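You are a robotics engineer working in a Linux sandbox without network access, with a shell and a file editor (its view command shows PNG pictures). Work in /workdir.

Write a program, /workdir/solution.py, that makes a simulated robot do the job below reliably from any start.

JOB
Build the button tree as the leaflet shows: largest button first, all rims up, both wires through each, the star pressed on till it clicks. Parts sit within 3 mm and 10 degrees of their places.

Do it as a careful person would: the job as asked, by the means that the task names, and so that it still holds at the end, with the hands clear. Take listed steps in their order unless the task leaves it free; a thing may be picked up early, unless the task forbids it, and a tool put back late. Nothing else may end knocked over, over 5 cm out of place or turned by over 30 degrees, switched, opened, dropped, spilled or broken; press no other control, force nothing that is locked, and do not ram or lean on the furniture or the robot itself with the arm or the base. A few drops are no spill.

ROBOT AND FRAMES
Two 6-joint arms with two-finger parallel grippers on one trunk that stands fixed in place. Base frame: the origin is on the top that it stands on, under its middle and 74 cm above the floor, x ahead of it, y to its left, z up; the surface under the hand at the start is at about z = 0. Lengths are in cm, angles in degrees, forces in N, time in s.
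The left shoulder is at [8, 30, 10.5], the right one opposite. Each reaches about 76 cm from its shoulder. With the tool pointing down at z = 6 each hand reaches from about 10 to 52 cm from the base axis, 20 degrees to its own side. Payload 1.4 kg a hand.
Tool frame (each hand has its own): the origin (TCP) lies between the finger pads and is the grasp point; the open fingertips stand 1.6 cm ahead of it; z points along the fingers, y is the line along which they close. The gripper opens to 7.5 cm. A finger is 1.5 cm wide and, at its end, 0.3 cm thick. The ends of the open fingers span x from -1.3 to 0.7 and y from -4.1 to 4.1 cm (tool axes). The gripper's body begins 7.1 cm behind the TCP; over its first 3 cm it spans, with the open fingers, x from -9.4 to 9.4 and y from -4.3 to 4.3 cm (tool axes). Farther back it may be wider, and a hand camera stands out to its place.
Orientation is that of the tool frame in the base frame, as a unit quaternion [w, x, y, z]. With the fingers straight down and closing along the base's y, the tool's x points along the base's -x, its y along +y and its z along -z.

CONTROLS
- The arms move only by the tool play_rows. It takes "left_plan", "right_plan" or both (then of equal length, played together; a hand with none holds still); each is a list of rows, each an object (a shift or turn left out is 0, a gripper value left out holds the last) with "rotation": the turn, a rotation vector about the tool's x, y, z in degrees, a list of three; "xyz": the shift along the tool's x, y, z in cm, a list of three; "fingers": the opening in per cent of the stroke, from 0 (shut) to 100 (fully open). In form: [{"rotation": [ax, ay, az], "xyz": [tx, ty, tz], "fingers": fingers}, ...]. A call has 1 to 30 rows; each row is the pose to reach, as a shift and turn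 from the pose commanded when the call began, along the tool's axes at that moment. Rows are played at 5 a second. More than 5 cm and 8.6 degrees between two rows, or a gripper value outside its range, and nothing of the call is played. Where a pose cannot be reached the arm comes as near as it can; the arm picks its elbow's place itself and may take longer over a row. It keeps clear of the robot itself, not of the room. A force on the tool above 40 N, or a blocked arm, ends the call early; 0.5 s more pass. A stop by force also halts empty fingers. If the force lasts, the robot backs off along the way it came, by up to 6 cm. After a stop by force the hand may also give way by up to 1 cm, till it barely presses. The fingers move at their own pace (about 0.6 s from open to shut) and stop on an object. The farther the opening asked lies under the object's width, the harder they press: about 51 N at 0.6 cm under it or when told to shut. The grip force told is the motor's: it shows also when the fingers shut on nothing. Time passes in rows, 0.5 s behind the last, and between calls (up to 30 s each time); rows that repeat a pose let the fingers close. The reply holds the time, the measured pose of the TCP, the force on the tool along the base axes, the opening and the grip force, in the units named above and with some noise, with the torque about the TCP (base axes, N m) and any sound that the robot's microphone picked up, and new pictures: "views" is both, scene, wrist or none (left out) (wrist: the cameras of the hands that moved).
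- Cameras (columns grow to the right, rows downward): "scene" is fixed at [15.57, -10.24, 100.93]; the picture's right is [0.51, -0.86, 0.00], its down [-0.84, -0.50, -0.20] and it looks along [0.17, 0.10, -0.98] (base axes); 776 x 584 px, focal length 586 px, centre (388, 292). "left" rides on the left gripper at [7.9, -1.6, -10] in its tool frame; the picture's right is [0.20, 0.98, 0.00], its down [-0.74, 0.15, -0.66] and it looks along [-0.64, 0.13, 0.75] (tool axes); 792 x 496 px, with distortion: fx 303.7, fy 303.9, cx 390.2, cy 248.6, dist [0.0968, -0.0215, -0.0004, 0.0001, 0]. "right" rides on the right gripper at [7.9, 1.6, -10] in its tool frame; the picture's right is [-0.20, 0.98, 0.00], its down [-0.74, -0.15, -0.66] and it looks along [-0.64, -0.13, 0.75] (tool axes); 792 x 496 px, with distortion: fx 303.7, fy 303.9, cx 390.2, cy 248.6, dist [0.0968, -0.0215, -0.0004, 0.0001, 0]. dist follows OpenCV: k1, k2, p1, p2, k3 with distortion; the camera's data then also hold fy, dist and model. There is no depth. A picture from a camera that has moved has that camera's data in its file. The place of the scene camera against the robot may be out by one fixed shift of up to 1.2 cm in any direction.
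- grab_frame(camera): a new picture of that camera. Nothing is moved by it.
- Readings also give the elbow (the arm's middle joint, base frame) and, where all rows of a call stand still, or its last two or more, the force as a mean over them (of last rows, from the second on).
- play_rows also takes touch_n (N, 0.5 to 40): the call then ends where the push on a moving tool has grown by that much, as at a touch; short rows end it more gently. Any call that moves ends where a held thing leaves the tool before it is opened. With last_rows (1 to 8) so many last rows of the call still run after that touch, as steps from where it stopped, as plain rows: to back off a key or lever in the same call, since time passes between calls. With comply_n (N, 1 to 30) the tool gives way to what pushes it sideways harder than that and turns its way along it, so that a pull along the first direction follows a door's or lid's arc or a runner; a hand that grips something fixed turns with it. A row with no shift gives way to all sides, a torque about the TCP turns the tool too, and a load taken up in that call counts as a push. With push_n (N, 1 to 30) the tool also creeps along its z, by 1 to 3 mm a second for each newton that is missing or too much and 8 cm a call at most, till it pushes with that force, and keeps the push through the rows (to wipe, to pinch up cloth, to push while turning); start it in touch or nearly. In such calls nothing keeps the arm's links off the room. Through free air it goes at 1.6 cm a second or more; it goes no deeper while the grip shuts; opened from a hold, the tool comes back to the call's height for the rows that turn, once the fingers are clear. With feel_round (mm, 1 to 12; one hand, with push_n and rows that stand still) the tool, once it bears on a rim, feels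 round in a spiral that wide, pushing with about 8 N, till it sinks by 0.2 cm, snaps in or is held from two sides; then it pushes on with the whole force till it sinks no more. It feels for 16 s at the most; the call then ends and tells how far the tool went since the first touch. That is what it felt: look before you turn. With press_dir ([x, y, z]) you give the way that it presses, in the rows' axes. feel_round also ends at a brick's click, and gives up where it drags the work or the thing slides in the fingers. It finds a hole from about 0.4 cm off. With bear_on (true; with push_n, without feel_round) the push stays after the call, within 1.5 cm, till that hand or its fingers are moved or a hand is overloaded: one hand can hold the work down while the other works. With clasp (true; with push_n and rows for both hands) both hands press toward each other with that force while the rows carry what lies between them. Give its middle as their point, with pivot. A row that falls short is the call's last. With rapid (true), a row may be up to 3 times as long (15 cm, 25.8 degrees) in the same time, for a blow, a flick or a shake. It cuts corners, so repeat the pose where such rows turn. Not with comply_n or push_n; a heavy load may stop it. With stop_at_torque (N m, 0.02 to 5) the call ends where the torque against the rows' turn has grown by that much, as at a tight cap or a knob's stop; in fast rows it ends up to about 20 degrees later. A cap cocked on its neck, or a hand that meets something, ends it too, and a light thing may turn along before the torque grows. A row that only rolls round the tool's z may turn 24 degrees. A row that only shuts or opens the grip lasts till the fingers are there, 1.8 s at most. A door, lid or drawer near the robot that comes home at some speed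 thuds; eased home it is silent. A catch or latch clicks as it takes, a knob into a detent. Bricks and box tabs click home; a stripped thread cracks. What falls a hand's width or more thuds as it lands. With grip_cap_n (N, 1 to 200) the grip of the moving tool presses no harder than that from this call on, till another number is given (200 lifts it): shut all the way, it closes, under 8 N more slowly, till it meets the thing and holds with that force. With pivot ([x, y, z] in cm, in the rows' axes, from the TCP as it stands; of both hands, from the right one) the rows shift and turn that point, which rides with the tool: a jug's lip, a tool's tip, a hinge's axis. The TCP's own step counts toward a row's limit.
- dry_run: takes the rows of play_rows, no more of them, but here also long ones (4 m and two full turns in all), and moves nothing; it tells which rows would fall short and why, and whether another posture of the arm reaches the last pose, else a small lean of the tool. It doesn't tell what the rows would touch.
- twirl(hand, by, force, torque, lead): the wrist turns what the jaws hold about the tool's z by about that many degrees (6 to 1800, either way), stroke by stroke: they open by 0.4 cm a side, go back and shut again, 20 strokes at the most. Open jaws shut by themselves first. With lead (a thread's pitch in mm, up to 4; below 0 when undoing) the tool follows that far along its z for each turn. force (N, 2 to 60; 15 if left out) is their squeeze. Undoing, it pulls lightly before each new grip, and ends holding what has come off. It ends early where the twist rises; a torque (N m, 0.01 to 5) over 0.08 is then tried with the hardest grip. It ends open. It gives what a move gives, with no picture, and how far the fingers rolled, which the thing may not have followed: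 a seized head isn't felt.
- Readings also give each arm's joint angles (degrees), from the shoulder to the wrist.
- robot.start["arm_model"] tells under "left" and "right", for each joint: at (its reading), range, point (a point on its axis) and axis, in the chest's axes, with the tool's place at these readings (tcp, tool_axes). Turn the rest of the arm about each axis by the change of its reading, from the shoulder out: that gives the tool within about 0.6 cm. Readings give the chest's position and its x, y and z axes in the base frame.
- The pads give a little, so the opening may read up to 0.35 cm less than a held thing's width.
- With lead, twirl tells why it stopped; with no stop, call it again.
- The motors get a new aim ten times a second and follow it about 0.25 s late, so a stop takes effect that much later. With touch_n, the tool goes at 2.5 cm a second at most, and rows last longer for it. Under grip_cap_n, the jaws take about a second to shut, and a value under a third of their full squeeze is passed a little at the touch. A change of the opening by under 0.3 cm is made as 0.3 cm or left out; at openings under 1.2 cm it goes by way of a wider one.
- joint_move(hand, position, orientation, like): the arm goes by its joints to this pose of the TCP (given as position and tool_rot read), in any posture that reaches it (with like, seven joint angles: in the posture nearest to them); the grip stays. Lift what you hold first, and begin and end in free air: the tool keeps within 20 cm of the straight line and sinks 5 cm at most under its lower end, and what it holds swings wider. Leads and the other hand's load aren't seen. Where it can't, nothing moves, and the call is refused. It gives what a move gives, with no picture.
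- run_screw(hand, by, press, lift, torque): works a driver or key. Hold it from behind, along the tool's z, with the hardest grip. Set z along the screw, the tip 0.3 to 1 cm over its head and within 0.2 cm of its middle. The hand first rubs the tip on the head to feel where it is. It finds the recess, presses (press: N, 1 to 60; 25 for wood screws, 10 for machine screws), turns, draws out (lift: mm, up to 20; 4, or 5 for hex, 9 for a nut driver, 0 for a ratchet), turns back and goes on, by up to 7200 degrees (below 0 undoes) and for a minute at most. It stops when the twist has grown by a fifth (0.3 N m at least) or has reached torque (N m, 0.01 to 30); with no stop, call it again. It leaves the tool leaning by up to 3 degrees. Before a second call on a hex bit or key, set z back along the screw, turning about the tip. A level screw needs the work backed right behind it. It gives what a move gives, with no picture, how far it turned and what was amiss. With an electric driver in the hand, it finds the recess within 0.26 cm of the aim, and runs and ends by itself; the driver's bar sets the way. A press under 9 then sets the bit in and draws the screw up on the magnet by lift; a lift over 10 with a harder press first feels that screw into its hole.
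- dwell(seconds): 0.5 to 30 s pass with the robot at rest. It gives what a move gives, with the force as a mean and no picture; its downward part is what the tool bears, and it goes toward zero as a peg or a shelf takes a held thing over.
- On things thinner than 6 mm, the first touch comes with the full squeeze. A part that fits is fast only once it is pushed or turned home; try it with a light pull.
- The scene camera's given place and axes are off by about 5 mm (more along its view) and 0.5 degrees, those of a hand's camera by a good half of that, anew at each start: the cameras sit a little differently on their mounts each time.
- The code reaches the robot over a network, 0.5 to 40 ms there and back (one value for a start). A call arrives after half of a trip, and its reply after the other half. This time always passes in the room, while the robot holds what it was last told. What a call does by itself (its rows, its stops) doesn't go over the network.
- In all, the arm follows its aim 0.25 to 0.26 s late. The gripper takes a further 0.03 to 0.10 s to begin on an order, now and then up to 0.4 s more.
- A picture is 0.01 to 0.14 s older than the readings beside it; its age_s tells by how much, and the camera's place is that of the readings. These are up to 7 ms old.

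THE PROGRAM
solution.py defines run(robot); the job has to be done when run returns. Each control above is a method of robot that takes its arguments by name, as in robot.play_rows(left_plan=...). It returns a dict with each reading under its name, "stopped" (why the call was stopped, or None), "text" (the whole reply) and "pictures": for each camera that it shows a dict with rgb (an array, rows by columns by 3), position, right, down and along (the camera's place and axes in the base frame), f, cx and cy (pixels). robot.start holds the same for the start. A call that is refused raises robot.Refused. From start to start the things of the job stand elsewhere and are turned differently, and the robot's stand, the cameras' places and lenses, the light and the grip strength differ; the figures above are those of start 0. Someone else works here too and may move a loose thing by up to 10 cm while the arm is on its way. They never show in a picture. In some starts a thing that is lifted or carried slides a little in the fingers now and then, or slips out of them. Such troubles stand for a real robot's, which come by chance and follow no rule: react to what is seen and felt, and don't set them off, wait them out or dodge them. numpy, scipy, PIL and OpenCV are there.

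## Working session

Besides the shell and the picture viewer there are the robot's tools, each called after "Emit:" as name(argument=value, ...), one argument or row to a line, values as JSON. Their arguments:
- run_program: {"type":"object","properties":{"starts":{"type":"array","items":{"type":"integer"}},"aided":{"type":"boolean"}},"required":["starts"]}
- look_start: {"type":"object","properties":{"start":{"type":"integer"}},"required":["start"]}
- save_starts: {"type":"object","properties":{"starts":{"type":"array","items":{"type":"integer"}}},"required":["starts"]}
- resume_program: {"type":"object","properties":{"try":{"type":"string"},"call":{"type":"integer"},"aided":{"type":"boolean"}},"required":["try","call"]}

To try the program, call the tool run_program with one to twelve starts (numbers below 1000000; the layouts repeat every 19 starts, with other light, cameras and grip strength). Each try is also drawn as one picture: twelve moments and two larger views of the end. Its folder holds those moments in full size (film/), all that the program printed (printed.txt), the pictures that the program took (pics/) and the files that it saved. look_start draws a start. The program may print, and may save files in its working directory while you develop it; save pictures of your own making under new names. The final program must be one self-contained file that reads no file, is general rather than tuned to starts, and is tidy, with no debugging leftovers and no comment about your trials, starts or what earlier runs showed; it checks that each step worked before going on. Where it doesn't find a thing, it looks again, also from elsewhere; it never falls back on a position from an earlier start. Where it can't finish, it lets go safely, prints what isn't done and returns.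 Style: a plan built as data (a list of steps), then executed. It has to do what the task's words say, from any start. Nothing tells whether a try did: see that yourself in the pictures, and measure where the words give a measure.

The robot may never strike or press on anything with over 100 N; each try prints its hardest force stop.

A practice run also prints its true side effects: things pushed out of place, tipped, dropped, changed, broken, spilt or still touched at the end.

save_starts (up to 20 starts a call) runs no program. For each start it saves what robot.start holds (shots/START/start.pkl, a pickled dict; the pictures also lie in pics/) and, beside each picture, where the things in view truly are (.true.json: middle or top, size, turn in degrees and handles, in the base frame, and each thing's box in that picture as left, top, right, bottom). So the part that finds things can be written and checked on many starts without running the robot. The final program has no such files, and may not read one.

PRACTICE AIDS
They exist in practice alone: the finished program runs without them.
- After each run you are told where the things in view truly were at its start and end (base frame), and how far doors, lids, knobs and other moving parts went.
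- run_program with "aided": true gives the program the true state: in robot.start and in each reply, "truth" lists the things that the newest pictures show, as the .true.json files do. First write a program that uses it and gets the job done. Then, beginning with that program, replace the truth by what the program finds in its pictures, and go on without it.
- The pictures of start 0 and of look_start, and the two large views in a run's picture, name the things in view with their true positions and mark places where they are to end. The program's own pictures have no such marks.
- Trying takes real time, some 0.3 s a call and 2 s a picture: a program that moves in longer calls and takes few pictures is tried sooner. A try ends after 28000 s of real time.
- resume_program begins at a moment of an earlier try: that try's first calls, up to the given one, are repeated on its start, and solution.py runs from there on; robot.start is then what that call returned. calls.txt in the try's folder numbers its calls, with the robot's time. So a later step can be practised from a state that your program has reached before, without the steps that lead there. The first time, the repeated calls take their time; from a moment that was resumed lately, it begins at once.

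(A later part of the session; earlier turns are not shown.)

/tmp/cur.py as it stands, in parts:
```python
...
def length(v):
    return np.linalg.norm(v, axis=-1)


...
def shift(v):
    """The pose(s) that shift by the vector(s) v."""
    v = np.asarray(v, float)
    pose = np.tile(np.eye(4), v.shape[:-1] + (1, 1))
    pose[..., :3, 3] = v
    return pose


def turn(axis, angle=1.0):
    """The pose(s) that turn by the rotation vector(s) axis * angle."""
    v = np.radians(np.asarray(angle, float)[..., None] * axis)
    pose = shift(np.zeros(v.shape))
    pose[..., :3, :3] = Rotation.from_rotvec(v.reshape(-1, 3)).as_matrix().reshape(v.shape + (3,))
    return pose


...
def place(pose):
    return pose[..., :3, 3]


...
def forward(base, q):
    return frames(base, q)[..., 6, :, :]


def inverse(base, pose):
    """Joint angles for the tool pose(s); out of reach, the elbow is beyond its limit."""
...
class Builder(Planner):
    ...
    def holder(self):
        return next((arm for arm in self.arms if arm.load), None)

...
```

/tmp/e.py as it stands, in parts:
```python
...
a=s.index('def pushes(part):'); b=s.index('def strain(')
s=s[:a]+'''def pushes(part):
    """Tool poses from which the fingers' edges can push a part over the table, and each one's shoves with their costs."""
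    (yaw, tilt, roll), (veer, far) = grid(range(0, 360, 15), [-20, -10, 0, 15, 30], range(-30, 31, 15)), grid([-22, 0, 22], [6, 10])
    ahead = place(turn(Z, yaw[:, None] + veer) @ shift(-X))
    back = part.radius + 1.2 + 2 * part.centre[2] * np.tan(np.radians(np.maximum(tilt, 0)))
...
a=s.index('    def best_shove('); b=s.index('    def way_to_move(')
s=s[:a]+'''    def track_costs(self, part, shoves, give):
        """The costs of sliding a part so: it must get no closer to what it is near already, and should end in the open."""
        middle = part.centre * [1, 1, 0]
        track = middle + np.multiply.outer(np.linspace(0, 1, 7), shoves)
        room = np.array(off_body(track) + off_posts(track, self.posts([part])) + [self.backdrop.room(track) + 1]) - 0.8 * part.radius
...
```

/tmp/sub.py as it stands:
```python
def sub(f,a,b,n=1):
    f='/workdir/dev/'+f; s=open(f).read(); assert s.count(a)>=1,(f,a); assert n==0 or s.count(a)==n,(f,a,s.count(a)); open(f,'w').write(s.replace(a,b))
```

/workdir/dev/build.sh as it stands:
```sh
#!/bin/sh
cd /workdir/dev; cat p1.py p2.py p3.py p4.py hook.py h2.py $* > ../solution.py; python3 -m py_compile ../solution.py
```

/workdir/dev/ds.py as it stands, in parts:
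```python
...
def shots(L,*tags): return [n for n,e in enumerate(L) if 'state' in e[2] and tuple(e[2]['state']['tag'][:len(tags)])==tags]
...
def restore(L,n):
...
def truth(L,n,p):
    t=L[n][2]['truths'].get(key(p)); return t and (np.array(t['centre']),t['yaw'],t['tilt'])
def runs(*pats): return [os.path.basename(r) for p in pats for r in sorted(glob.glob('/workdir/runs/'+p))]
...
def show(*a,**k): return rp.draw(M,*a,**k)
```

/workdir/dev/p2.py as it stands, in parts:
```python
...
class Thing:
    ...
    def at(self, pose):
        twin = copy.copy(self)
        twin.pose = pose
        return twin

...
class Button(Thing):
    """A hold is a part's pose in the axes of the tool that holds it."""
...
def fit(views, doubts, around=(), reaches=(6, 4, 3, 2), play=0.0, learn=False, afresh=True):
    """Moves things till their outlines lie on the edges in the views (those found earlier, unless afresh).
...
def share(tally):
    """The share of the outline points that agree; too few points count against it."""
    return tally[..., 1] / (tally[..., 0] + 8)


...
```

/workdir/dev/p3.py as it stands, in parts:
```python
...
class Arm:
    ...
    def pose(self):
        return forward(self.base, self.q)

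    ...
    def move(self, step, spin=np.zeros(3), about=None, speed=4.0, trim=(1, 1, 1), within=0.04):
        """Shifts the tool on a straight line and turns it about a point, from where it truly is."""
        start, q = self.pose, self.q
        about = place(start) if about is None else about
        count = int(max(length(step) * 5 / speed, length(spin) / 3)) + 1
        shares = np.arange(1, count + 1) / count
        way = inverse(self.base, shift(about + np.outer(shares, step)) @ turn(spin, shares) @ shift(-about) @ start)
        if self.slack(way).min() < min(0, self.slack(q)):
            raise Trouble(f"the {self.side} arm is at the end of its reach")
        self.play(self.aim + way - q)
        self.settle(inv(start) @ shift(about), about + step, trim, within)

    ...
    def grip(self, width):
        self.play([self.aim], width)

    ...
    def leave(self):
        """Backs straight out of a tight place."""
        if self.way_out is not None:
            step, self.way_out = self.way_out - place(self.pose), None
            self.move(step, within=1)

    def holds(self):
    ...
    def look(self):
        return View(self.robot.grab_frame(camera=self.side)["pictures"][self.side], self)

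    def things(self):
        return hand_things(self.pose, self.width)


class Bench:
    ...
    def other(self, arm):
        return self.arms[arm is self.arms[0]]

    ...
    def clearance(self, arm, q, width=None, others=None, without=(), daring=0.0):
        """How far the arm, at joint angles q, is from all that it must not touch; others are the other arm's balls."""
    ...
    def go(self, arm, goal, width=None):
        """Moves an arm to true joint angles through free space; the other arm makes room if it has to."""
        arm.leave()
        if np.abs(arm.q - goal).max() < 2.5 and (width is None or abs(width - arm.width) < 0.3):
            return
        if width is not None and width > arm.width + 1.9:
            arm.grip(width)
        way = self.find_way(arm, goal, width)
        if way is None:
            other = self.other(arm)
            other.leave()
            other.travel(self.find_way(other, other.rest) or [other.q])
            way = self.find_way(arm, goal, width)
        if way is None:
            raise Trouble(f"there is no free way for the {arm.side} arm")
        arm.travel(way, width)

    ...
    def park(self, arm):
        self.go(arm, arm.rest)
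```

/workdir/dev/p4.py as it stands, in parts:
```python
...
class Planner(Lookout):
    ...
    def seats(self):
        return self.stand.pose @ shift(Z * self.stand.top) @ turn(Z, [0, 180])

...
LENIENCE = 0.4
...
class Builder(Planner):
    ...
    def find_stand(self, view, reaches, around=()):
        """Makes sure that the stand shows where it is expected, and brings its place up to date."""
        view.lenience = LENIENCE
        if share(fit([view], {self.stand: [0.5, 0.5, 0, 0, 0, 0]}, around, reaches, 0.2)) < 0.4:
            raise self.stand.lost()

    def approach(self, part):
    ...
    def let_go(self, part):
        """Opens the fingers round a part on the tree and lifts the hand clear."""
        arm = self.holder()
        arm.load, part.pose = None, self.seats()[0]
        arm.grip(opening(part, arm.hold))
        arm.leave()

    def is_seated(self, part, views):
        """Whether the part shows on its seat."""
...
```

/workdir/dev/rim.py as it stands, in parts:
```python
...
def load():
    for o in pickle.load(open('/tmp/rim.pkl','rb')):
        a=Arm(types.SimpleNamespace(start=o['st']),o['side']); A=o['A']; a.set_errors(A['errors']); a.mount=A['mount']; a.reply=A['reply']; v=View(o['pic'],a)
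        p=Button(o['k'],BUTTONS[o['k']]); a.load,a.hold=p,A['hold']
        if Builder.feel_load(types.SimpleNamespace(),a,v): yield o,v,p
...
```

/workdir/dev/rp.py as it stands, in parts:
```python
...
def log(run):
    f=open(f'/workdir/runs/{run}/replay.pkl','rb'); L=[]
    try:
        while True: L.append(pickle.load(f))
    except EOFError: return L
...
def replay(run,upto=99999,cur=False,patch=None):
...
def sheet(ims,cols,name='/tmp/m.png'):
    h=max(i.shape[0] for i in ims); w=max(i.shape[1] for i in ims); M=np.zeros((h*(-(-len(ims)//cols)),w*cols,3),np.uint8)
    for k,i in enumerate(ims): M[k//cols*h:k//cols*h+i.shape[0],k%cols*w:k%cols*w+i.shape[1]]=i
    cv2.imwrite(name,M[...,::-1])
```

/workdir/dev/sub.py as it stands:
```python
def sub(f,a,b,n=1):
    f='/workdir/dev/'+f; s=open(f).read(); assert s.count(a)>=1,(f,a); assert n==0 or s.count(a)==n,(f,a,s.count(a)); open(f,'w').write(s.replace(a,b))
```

```bash
cd /workdir/runs; grep -v "pin_stand\|^   #" 029_start225/say.txt | grep -A14 "DROP 4.3 cm button from \[38.26" | cut -c1-190; echo;  grep -v "pin_stand\|^   #" 029_start226/say.txt | grep -B5 -A12 "end of its reach" | cut -c1-190 | head -30
```

```text
DROP 4.3 cm button from [38.26  8.66 17.94] stand 4.8 to [([38.0, 9.3, 1.3], 26, 'stand 5.5')]
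[613s #484] approach TROUBLE dropped
[637s #498-498 cpu0.7] is_seated False z 8.57 [0.05 0.76 0.02 0.7  0.23 0.68 0.05 0.75] truth (array([38. ,  9.3,  1.3]), 5.0, 26)
[637s #484-498 cpu3.2] recover 
[717s #532] hover TROUBLE the 4.3 cm button does not stay in sight
[717s #532] take TROUBLE the 4.3 cm button does not stay in sight
[717s #532] fetch TROUBLE the 4.3 cm button does not stay in sight
[717s #532-532 cpu0.0] recover 
[829s #577] hover TROUBLE the 4.3 cm button does not stay in sight
[829s #577] take TROUBLE the 4.3 cm button does not stay in sight
[829s #577] fetch TROUBLE the 4.3 cm button does not stay in sight
[829s #577-577 cpu0.0] recover 
[850s #577-583 cpu13.8] hover cost 13.6 left shove [-2.5   4.33  0.  ]
[862s #583-592 cpu0.2] close_in 4.3 cm button left w 0.0 at [37.97  9.79  2.39] tilt 41 q [-11.  16.  37.  12. -36. -87.] 4.3 cm button: e[ 0.37 -0.44] z0.39 yaw e-2 F [0.9 0.8 1.3]
[960s #629-658 cpu24.7] hover cost 1.6 left shove None

[782s #579-597 cpu1.8] hand_over 
[782s #598-598 cpu0.0] feel_load True seen 0.81 hold [ 0.37 -0.03  1.79] w 3.64 tilt 93.7 3.8 cm button: e[0.07 0.36] z22.85 yaw e1 truth (array([36.8,  0.3, 23. ]), -161.0, 93)
[782s #597-598 cpu0.1] inspect relief [[6.8, 5.4, 14.8, 25.8], [0.8, 0.8, 0.3]] above True
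[800s #598-607 cpu1.1] approach 
[826s #607-654 cpu4.0] thread 
[833s #661] let_go TROUBLE the right arm is at the end of its reach
[833s #661-661 cpu0.0] recover 
[845s #661-664 cpu1.4] hover cost 0.3 left shove None
[851s #664-672 cpu0.2] close_in 3.8 cm button left w 5.6 at [35.53  4.65 11.17] tilt 25 q [-40.  14.   2.  50.  -2.   4.] 3.8 cm button: e[ 0.45 -0.18] z9.33 yaw e1 F [-1.   1.5  0.8]
[854s #674] shut_on TROUBLE the fingers do not shut squarely on the 3.8 cm button
[854s #674] take TROUBLE the fingers do not shut squarely on the 3.8 cm button
[854s #674] fetch TROUBLE the fingers do not shut squarely on the 3.8 cm button
[877s #687-687 cpu0.8] is_seated True z 9.40 [0.59 0.84 0.72 0.68 0.7  0.7  0.7  0.72] truth (array([35.5,  4.4,  9.8]), -88.0, 0)
[877s #674-687 cpu2.3] recover 
[883s #687-689 cpu1.0] hover cost 1.2 left shove None
[897s #689-706 cpu0.2] close_in 3.2 cm button left w 4.99 at [ 35.54 -13.27   1.77] tilt 25 q [-55.  48. -29.  47.  -4.   9.] 3.2 cm button: e[ 0.53 -0.77] z-0.21 yaw e1 F [-4.1  6.   5.7]
[900s #710-710 cpu0.1] feel_load True seen 0.74 hold [0.64 0.09 1.92] w 3.04 tilt 2.8 3.2 cm button: e[ 0.43 -0.55] z3.90 yaw e4 truth (array([ 35.3, -13.1,   4.2]), -114.0, 0)
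[900s #709-710 cpu0.1] inspect relief [[1.3, 3.3, 20.6], []] above True
```

```bash
cd /workdir/dev; export OMP_NUM_THREADS=1; cat > mv.py <<'E'
# when did things move that no hand was holding?
from ds import *
def moves(r,names=('tree stand',)):
    import pickle
    f=open(f'/workdir/runs/{r}/replay.pkl','rb'); last={}; n=-1; tag=None
    while True:
        try: name,k,o=pickle.load(f)
        except EOFError: break
        n+=1; tag=o.get('state',{}).get('tag',tag)
        for t in o.get('truth') or []:
            if t['name'] in names or t['name']=='leaflet':
                c=np.array(t['centre']); l=last.get(t['name'])
                if l is not None and length(c-l[0])>.25: print(r,t['name'],'calls',l[1],n,'t',o.get('t'),l[0],c,tag)
                last[t['name']]=c,n
for r in runs(*sys.argv[1:]): moves(r)
E
python3 mv.py '029*' | cut -c1-200; grep -v "^   #" ../runs/029_start223/say.txt | grep -A22 "33.6, -57.3" | cut -c1-150
```

```text
029_start223 tree stand calls 660 661 t 1261.3 [29.1  6.6  6.4] [29.4  6.5  6.4] ['hover', 'take', 'fetch']
029_start223 tree stand calls 1229 1230 t 2884.3 [29.4  6.5  6.4] [30.4  6.9  6.4] ['hover', 'take', 'fetch']
029_start239 tree stand calls 1 2 t 6.0 [32.6 10.9  6.4] [25.3 13.3  6.4] None
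DROP 4.3 cm button from [39.1   3.26 19.01] stand 10.3 to [([33.6, -57.3, 2.2], 90, 'stand 63.9')]
[644s #443] hand_over TROUBLE dropped
[644s #443] fetch TROUBLE dropped
[646s #443-444 cpu0.7] recover 
[646s #444-444 cpu0.7] pin_stand stand: e[ 0.25 -0.11] z-0.00 yaw e0 n7
[799s #500-500 cpu1.1] pin_stand stand: e[ 0.24 -0.09] z-0.00 yaw e0 n12
[1151s #623-623 cpu1.1] pin_stand stand: e[ 0.24 -0.1 ] z-0.00 yaw e0 n12
[1322s #683] hover TROUBLE the 4.3 cm button lies where no hand can take it
[1322s #683] take TROUBLE the 4.3 cm button lies where no hand can take it
[1322s #683] fetch TROUBLE the 4.3 cm button lies where no hand can take it
[1322s #683-683 cpu0.0] recover 
[1322s #683-683 cpu1.0] pin_stand stand: e[-0.05 -0.01] z-0.00 yaw e2 n12
[1710s #820] hover TROUBLE the 4.3 cm button is not to be seen
[1710s #820] take TROUBLE the 4.3 cm button is not to be seen
[1710s #820] fetch TROUBLE the 4.3 cm button is not to be seen
[1710s #820-820 cpu0.0] recover 
[2086s #955] hover TROUBLE the 4.3 cm button is not to be seen
[2086s #955] take TROUBLE the 4.3 cm button is not to be seen
[2086s #955] fetch TROUBLE the 4.3 cm button is not to be seen
[2086s #955-955 cpu0.0] recover 
[2086s #955-955 cpu1.0] pin_stand stand: e[-0.05 -0.02] z-0.00 yaw e2 n12
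[2247s #1013] hover TROUBLE the 4.3 cm button lies where no hand can take it
[2247s #1013] take TROUBLE the 4.3 cm button lies where no hand can take it
```

```bash
cd /workdir/dev; export OMP_NUM_THREADS=1; cat rp.py | head -30; grep -v "^  [ F]" ../runs/029_start239/say.txt | grep -B9 -A3 "not where it was" | cut -c1-170 | head -20; ls -la ../runs/029_start223/replay.pkl; df -h /workdir | tail -1; du -sh ../runs
```

```text
# offline replay: from rp import *; m,b=replay('014_start0',upto)  (code of that run, or cur=True for the present code)
import pickle,sys,os,types,numpy as np,cv2,glob
np.set_printoptions(precision=2,suppress=True,linewidth=190)
class Stop(BaseException): pass
def log(run):
    f=open(f'/workdir/runs/{run}/replay.pkl','rb'); L=[]
    try:
        while True: L.append(pickle.load(f))
    except EOFError: return L
class Replay:
    replaying=True
    class Refused(Exception): pass
    def __init__(s,run,upto): s.L=log(run); s.start=s.L[0][2]; s.n=0; s.upto=min(upto,len(s.L)-1)
    def next(s,name):
        if s.n>=s.upto: raise Stop
        s.n+=1
        if s.L[s.n][0]!=name: print('diverged at',s.n); raise Stop
        return s.L[s.n][2]
    def __getattr__(s,name): return lambda **k:s.next(name)
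def module(f):
    m=types.ModuleType('sol'); sys.modules['sol']=m; exec(compile(open(f).read(),f,'exec'),m.__dict__); return m
def replay(run,upto=99999,cur=False,patch=None):
    m=module('/workdir/solution.py' if cur else f'/workdir/runs/{run}/solution.py'); d=f'/tmp/rp{os.getpid()}'; os.makedirs(d,exist_ok=True); os.chdir(d)
    keep=[]; i0=m.Builder.__init__
    def init(s,*a): keep.append(s); i0(s,*a)
    m.Builder.__init__=init; m.VIEWS={}; l0=m.Arm.look
    def look(s):
        v=l0(s); m.VIEWS[m.TAP.n]=v; return v
    m.Arm.look=look
    if patch: patch(m)
DROP 2.6 cm button from [37.74 27.46 16.67] stand 18.6 to [([36.9, 27.4, 0.4], 0, 'stand 18.0')]
[736s #587] approach TROUBLE dropped
[737s #588-588 cpu0.6] pin_stand stand: e[0.32 0.09] z0.00 yaw e-1 n4
[737s #587-588 cpu0.6] recover 
[744s #593-593 cpu0.5] pin_stand stand: e[0.31 0.08] z0.00 yaw e-1 n4
[744s #588-593 cpu1.8] hover cost 0.7 left shove None
[750s #593-600 cpu0.2] close_in 2.6 cm button left w 4.36 at [37.06 27.55  1.77] tilt 25 q [ -6.  -3.  43.  26.   9. -19.] 2.6 cm button: e[0.37 0.23] z-0.19 yaw e1 F [-0
[754s #603-603 cpu0.0] feel_load True seen 0.89 hold [0.48 0.03 1.8 ] w 2.45 tilt 1.4 2.6 cm button: e[0.28 0.08] z3.91 yaw e-0 truth (array([37.1, 27.4,  4.4]), 13.0, 0)
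[754s #602-603 cpu0.1] inspect relief [[7.2, 13.1, 23.4], []] above True
[759s #605] approach TROUBLE the stand is not where it was
[759s #605-605 cpu0.0] recover 
Traceback (most recent call last):
ValueError: matmul: Input operand 0 does not have enough dimensions (has 0, gufunc core with signature (n?,k),(k,m?)->(n?,m?) requires 1)
-rw-r--r-- 1 agent agent 488338494 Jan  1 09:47 ../runs/029_start223/replay.pkl
/dev/vda        252G   21G   61G  26% /
19G	../runs
```

```bash
cd /workdir/dev; export OMP_NUM_THREADS=1; cat > c1.py <<'E'
from ds import *
L=log('029_start223')
for N in (661,1230):
    m=max(i for i in range(N) if 'state' in L[i][2]); b=restore(L,m); print(N,m,'stand',b.stand.pose is not None and b.stand.centre,[ (p.name,p.centre) for p in b.loose[:1] if p.pose is not None])
    for n in range(m+1,N+2):
        name,k,o=L[n]
        if name!='play_rows': print(' ',n,name,k); continue
        side=[s for s in('left','right') if s+'_plan' in k][0]; a=b.arms[side=='right']; T0=forward(a.base,a.aim)
        q=inverse(a.base,np.array([T0@shift(r['xyz'])@turn(np.array(r['rotation'])) for r in k[side+'_plan']])); a.aim=q[-1]
        c=b.clearance(a,q+a.offsets); 
        for x in b.arms: x.reply=o
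        print(' ',n,side,len(q),'room',c.round(1)[::2],'miss',(a.read-a.aim).round(1),'F',a.force,'t',o['t'],o.get('heard'))
        if n==N: print(q[::3].round()); print(o['text'][:400])
del L
L=log('029_start239'); b=restore(L,605); v=b.other(b.holder()).look(); cv2.imwrite('/tmp/a.png',L[605][2]['pictures'][v.arm.side]['rgb'][...,::-1])
v.lenience=.4; print(fit([v],{b.stand:[.5,.5,0,0,0,0]},b.holder().things(),(16,8,4,2),.2),b.stand.centre)
E
python3 c1.py 2>&1 | cut -c1-260
```

```text
661 660 stand [29.34  6.5  -0.  ] []
  661 left 1 room [0.] miss [ 0.2 -0.1  0.1  3.2  0.3 -0.8] F [-2.   1.8  0. ] t 1261.3 None
[[-48. -20.  51.  29.  -3.  64.]]
t: 1261.3
left_position: [25.71, 12.59, 5.35]
left_tool_rot: [0.232, 0.808, 0.542, 0.006]
left_wrist_force: [-2.0, 1.8, 0.0]
left_mean force: [-1.39, 2.16, 0.06]
left_wrist_torque: [0.03, 0.05, 0.11]
left_width: 7.49
left_grasp_force: 0.0
left_joint angles: [48.2, -20.2, 0.0, 141.0, 32.5, 87.0, -63.4]
left_elbow: [1.3, 35.29, 35.29]
right_position: [26.17, -35.15, 20.69]
right_tool_rot: [0.216, 0.
  662 left 11 room [-0.9  0.8  3.7  5.6  5.6  5.5] miss [-0.1  0.1  0.2 -0.5  0.6  0.8] F [-0.5 -0.3 -1.2] t 1264.2 None
1230 1229 stand [28.87  5.19  0.  ] []
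  1230 left 1 room [0.3] miss [ 0.1 -0.3  0.4 -0.6 -2.  -0.2] F [-1.  -2.7  0. ] t 2884.3 None
[[-68.  18.  11.  60.  30.   6.]]
t: 2884.3
left_position: [25.02, 4.89, 6.93]
left_tool_rot: [0.135, 0.578, 0.78, 0.199]
left_wrist_force: [-1.0, -2.7, 0.0]
left_mean force: [-1.38, -0.98, -0.12]
left_wrist_torque: [-0.01, 0.02, -0.01]
left_width: 7.45
left_grasp_force: 0.1
left_joint angles: [67.8, 17.4, 0.0, 101.8, 59.2, 117.8, -5.7]
left_elbow: [9.71, 20.79, 35.7]
right_position: [25.98, -35.13, 20.59]
right_tool_rot: [0.213, 
  1231 left 22 room [-1.6 -0.2  2.8  5.5  5.5  4.9  5.2  5.1  5.   3.3  4.9] miss [ 0.1 -0.1 -0.2 -0.5  0.8 -1. ] F [ 0.9 -0.1  1.5] t 2889.9 None
[[[382.   110.89]]] [25.44 12.56  0.  ]
```

View /tmp/a.png

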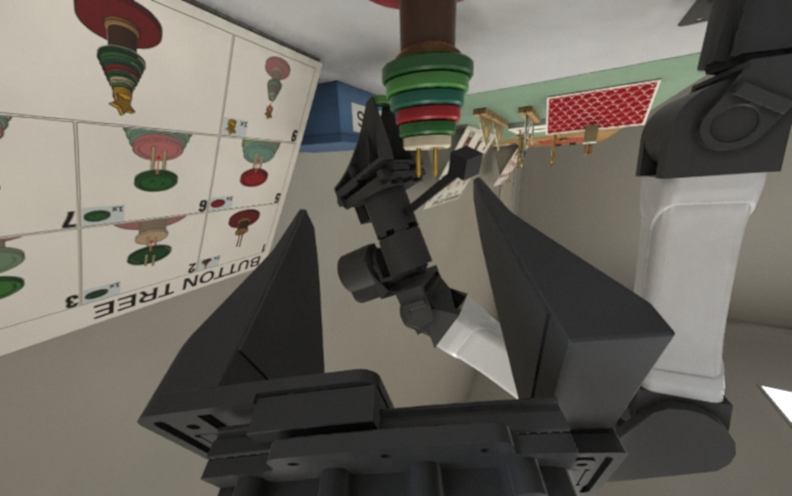

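```bash
cd /workdir/dev; export OMP_NUM_THREADS=1; sed -n 30,60p rp.py; cat > c1.py <<'E'
from ds import *
L=log('029_start223'); last=None; pics=[]
for n in range(443,len(L)):
    S=L[n][2].get('state')
    if not S: continue
    P=S['loose'][4.3][0]; c=S['more'][4.3][1] if P is None else place(P@shift(Z*.4))
    if last is None or length(c-last)>.5: print(n,c,P is not None and P[2,:3],S['tag'][:3],truth(L,n,Button(4.3,(0,1)))); pics.append(prev if last is not None else n)
    last=c; prev=n
print(pics)
E
python3 c1.py 2>&1 | cut -c1-200
```

```text
    if patch: patch(m)
    try: m.run(Replay(run,upto))
    except Stop: pass
    return m,keep[0]
def draw(m,view,things,around=(),size=600,box=None,reach=3,fresh=True):
    px=np.vstack([view.pixels(m.apply(t.pose,s.corners)) for t in things for s in t.solids])
    if box is None: box=np.r_[px.min(0)-12,px.max(0)+12]
    l,t,r,b=np.clip(np.array(box).astype(int),0,[780,484,792,496]); sc=size/max(r-l,b-t,1)
    im=np.clip(255*(view.image[t:max(b,t+5),l:max(r,l+5)]/200)**.8,0,255).astype(np.uint8); im=cv2.resize(im,None,fx=sc,fy=sc,interpolation=cv2.INTER_CUBIC)
    f=lambda p:tuple(np.round((p-[l,t]+.5)*sc-.5).astype(int).tolist())
    for th in things:
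        for P,M,N,W in (m.edges(view,th,[*things,*around,*view.own_hand()],reach) if fresh else view.matches[th]).values():
            for p,q,w in zip(view.pixels(m.apply(th.pose,P)),M,W):
                cv2.circle(im,f(p),1,(0,255,255),-1)
                if w>.3: cv2.circle(im,f(q),1,(255,0,255),-1)
    return im
def sheet(ims,cols,name='/tmp/m.png'):
    h=max(i.shape[0] for i in ims); w=max(i.shape[1] for i in ims); M=np.zeros((h*(-(-len(ims)//cols)),w*cols,3),np.uint8)
    for k,i in enumerate(ims): M[k//cols*h:k//cols*h+i.shape[0],k%cols*w:k%cols*w+i.shape[1]]=i
    cv2.imwrite(name,M[...,::-1])
443 [27.08 28.95  5.66] [0.03 0.27 0.96] ['travel', 'go', 'hand_over'] (array([ 33.6, -57.3,   2.2]), -92.0, 90)
446 [39.24  2.81 19.1 ] False ['view_of', 'search', 'hover'] (array([ 33.4, -62.5,   2.2]), 94.0, 90)
500 [30.98  3.86  0.7 ] False ['hover', 'take', 'fetch'] (array([ 33.4, -62.5,   2.2]), 94.0, 90)
623 [25.31  5.66  2.6 ] False ['hover', 'take', 'fetch'] (array([ 33.4, -62.5,   2.2]), 94.0, 90)
660 [27.53 14.34  2.84] False ['hover', 'take', 'fetch'] (array([ 33.4, -62.5,   2.2]), 94.0, 90)
685 [27.37 11.76  3.6 ] False ['view_of', 'search', 'hover'] (array([ 33.4, -62.5,   2.2]), 94.0, 90)
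1015 [26.04 -0.71  2.54] False ['view_of', 'search', 'hover'] (array([ 33.4, -62.5,   2.2]), 94.0, 90)
1068 [24.99  2.45  3.97] False ['view_of', 'search', 'hover'] (array([ 33.4, -62.5,   2.2]), 94.0, 90)
1128 [26.32  2.9   2.6 ] False ['view_of', 'search', 'hover'] (array([ 33.4, -62.5,   2.2]), 94.0, 90)
1169 [30.27 11.57  3.05] False ['view_of', 'pin_stand', 'fetch'] (array([ 33.4, -62.5,   2.2]), 94.0, 90)
1229 [25.62  3.91  0.89] False ['hover', 'take', 'fetch'] (array([ 33.4, -62.5,   2.2]), 94.0, 90)
[443, 443, 498, 621, 658, 683, 1013, 1064, 1124, 1166, 1225]
```

```bash
cd /workdir/dev; export OMP_NUM_THREADS=1; cat > c1.py <<'E'
from ds import *
L=log('029_start239'); b=restore(L,605); v=b.other(b.holder()).look(); v.lenience=.4; H=b.holder().things()
ims=[show(v,[b.stand],H,size=420,reach=16)]; p0=b.stand.pose
for r in (16,8,4,2):
    print(fit([v],{b.stand:[.5,.5,0,0,0,0]},H,(r,),.2).ravel(),b.stand.centre,v.play)
ims.append(show(v,[b.stand],H,size=420))
b.stand.pose=p0; v.play=np.zeros(6)
print(fit([v],{b.stand:[.5,.5,0,0,0,0]},H,(24,16,8,4,2),.5).ravel(),b.stand.centre,v.play)
ims.append(show(v,[b.stand],H,size=420)); rp.sheet(ims,3); print(v.q,v.arm.errors)
E
python3 c1.py 2>&1 | cut -c1-200
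```

```text
[368.    45.67] [25.67 13.2   0.  ] [ 0.02  0.01 -0.02  0.02  0.   -0.01]
[372.    63.03] [25.58 12.91  0.  ] [ 0.02  0.01 -0.03  0.01  0.   -0.03]
[379.    77.55] [25.45 12.64  0.  ] [ 0.03  0.08  0.02  0.05  0.01 -0.03]
[382.   109.25] [25.38 12.45  0.  ] [ 0.04  0.12  0.06  0.05 -0.01 -0.09]
[363.   237.68] [25.77 13.54  0.  ] [ 0.11  0.23  0.32  0.3  -0.02 -0.22]
[ 68.75 -20.04  45.99   1.09  -6.03  -6.07] [-0.09  0.21 -0.8   5.24  0.12 -0.78  0.04 -0.11  0.05]
```

View /tmp/m.png

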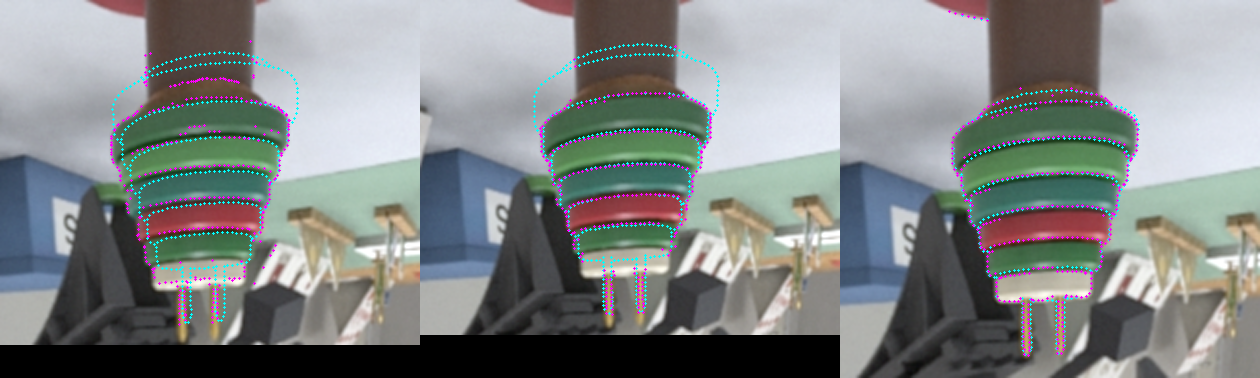

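```bash
cd /workdir/dev; export OMP_NUM_THREADS=1; cat > fs.py <<'E'
from ds import *
def job(r):
    L=log(r); out=[]
    for n in shots(L,'approach'):
        row=[]
        for pre,reaches,play in ((None,(16,8,4,2),.2),((30,),(16,8,4,2),.2),((30,16),(8,4,2),.2),(None,(30,16,8,4,2),.4)):
            b=restore(L,n); v=b.other(b.holder()).look(); v.lenience=.4; H=b.holder().things(); c=b.stand.centre
            if pre: fit([v],{b.stand:np.zeros(6)},H,pre,.6)
            s=share(fit([v],{b.stand:[.5,.5,0,0,0,0]},H,reaches,play))[0,0]; row+=[s,length(b.stand.centre-c)]
        out.append((r,n,row))
    return out
if __name__=='__main__':
    O=sum((job(r) for r in runs('023*','029_start239','029_start221','029_start222','025*')),[]); A=np.array([o[2] for o in O]); print(len(A)); print(np.percentile(A,[0,2,10,50,90,100],0))
    for r,n,row in O:
        if np.ptp(row[::2])>.1 or min(row[::2])<.45: print(r,n,np.array(row))
E
python3 fs.py 2>&1 | tail -25 | cut -c1-160; grep -h -A2 survey ../runs/029_start239/say.txt ../runs/025_start220/say.txt ../runs/023_start125/say.txt | cut -c1-100
```

```text
145
[[0.23 0.03 0.2  0.02 0.17 0.01 0.22 0.02]
 [0.47 0.05 0.5  0.03 0.5  0.02 0.52 0.05]
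 [0.55 0.13 0.58 0.05 0.57 0.05 0.57 0.08]
 [0.75 0.31 0.76 0.15 0.76 0.13 0.76 0.23]
 [0.88 0.59 0.89 0.38 0.88 0.32 0.88 0.52]
 [0.95 0.89 0.96 0.65 0.96 0.61 0.95 1.  ]]
023_start125 568 [0.52 0.22 0.61 0.12 0.64 0.15 0.54 0.24]
023_start126 521 [0.57 0.44 0.69 0.27 0.61 0.28 0.72 0.53]
023_start130 43 [0.23 0.6  0.2  0.51 0.17 0.36 0.22 1.  ]
023_start130 449 [0.51 0.61 0.67 0.32 0.7  0.26 0.52 0.5 ]
023_start130 513 [0.63 0.58 0.61 0.37 0.57 0.34 0.68 0.56]
023_start131 518 [0.68 0.03 0.54 0.13 0.51 0.09 0.54 0.14]
029_start239 605 [0.28 0.84 0.63 0.27 0.63 0.26 0.64 0.24]
029_start222 1003 [0.59 0.4  0.66 0.08 0.69 0.11 0.72 0.36]
025_start217 710 [0.49 0.67 0.61 0.14 0.61 0.13 0.49 0.73]
[106s #0-46 cpu33.5] survey backdrop [41.75  2.    0.  ] -1 45.75
  left [-0.35  0.38 -0.64  5.33  2.21 -0.15 -0.04  0.11  0.03]
  right [-0.09  0.21 -0.8   5.24  0.12 -0.78  0.04 -0.11  0.05]
--
[101s #0-47 cpu29.0] survey backdrop [41.75  4.    0.  ] -2 46.0
  left [-0.12  0.35 -0.84  5.45  2.06  0.5  -0.02  0.16  0.04]
  right [ 0.39  0.51 -1.38  5.43 -0.28 -0.7   0.02 -0.16 -0.08]
--
[102s #0-46 cpu35.7] survey depth 38.0
  left [-0.19  0.22 -0.7   5.23  1.89  0.11  0.02  0.07  0.03]
  right [ 0.33  0.32 -0.49  4.78 -0.21 -0.35 -0.02 -0.07 -0.04]
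```

```bash
cd /workdir/dev; export OMP_NUM_THREADS=1; python3 - <<'E'
from sub import sub
sub('p4.py','''        view.lenience = LENIENCE
        if share(''','''        view.lenience = LENIENCE
        if not view.play.any():
            fit([view], {self.stand: np.zeros(6)}, around, (30,), 0.6)
        if share(''')
sub('p4.py','''        arm.load, part.pose = None, self.seats()[0]
        arm.grip(''','''        arm.load, part.pose, part.lost_at = None, None, part.at(self.seats()[0]).centre
        arm.grip(''')
sub('p3.py','''        """Backs straight out of a tight place."""
        if self.way_out is not None:
            step, self.way_out = self.way_out - place(self.pose), None
            self.move(step, within=1)
''','''        """Backs straight out of a tight place, as far as the joints allow."""
        if self.way_out is not None:
            steps, self.way_out = np.linspace(0, self.way_out - place(self.pose), 40), None
            slack = np.minimum.accumulate(self.slack(inverse(self.base, shift(steps) @ self.pose)))
            self.move(steps[slack >= min(0.1, slack[0])][-1], within=1)
''')
sub('p3.py','''        if width is not None and width > arm.width + 1.9:
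''','''        if width is not None and width > arm.width + 0.5 and self.clearance(arm, arm.q, width) < 0.8:
            self.park(arm)
        if width is not None and width > arm.width + 1.9:
''')
E
cat > fs2.py <<'E'
from ds import *
def job(r):
    L=log(r); out=[]; ns=shots(L,'check')
    for n in ns:
        if n+1 not in ns: continue
        row=[]
        for pre in (0,1):
            b=restore(L,n+1); b.robot.n=n; V=[a.look() for a in b.arms]; p=b.loose[0]; b.clicked=lambda:True
            if pre:
                for v in V: fit([v],{b.stand:np.zeros(6)},[p.at(b.seats()[0])]+[t for a in b.arms for t in a.things()],(30,),.6)
            ok=b.is_seated(p,V); row+=[ok,*share(b.debug[2].sum(0)),b.debug[1].pose[2,3]-b.stand.top]
        out.append((r,n,row))
    return out
if __name__=='__main__':
    O=sum((job(r) for r in runs('023*','029_start239','029_start221','029_start222','029_start225','025*')),[]); A=np.array([o[2] for o in O]); print(len(A)); print(np.percentile(A,[0,2,10,50,90,100],0))
    for r,n,row in O:
        if not(row[0] and row[4]): print(r,n,np.array(row))
E
python3 fs2.py 2>&1 | tail -25 | cut -c1-160
```

```text
120
[[ 0.    0.17  0.56 -0.13  0.    0.19  0.56 -0.12]
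 [ 1.    0.65  0.58 -0.07  1.    0.63  0.6  -0.07]
 [ 1.    0.73  0.64 -0.04  1.    0.74  0.65 -0.05]
 [ 1.    0.81  0.73  0.    1.    0.82  0.74  0.  ]
 [ 1.    0.88  0.84  0.05  1.    0.89  0.84  0.05]
 [ 1.    0.92  0.91  0.13  1.    0.92  0.9   0.09]]
029_start225 427 [ 0.    0.17  0.59 -0.03  0.    0.19  0.61 -0.03]
```

```bash
cd /workdir/dev; export OMP_NUM_THREADS=1; python3 - <<'E'
from sub import sub
sub('p3.py',"if self.slack(way).min() < min(0, self.slack(q)):","if self.slack(way).min() < min(0, self.slack(q) - 0.01):")
E
./build.sh; python3 t7.py | grep -c '!'; rm -f ../runs/01[1-8]*/replay.pkl
```

```text
0
```

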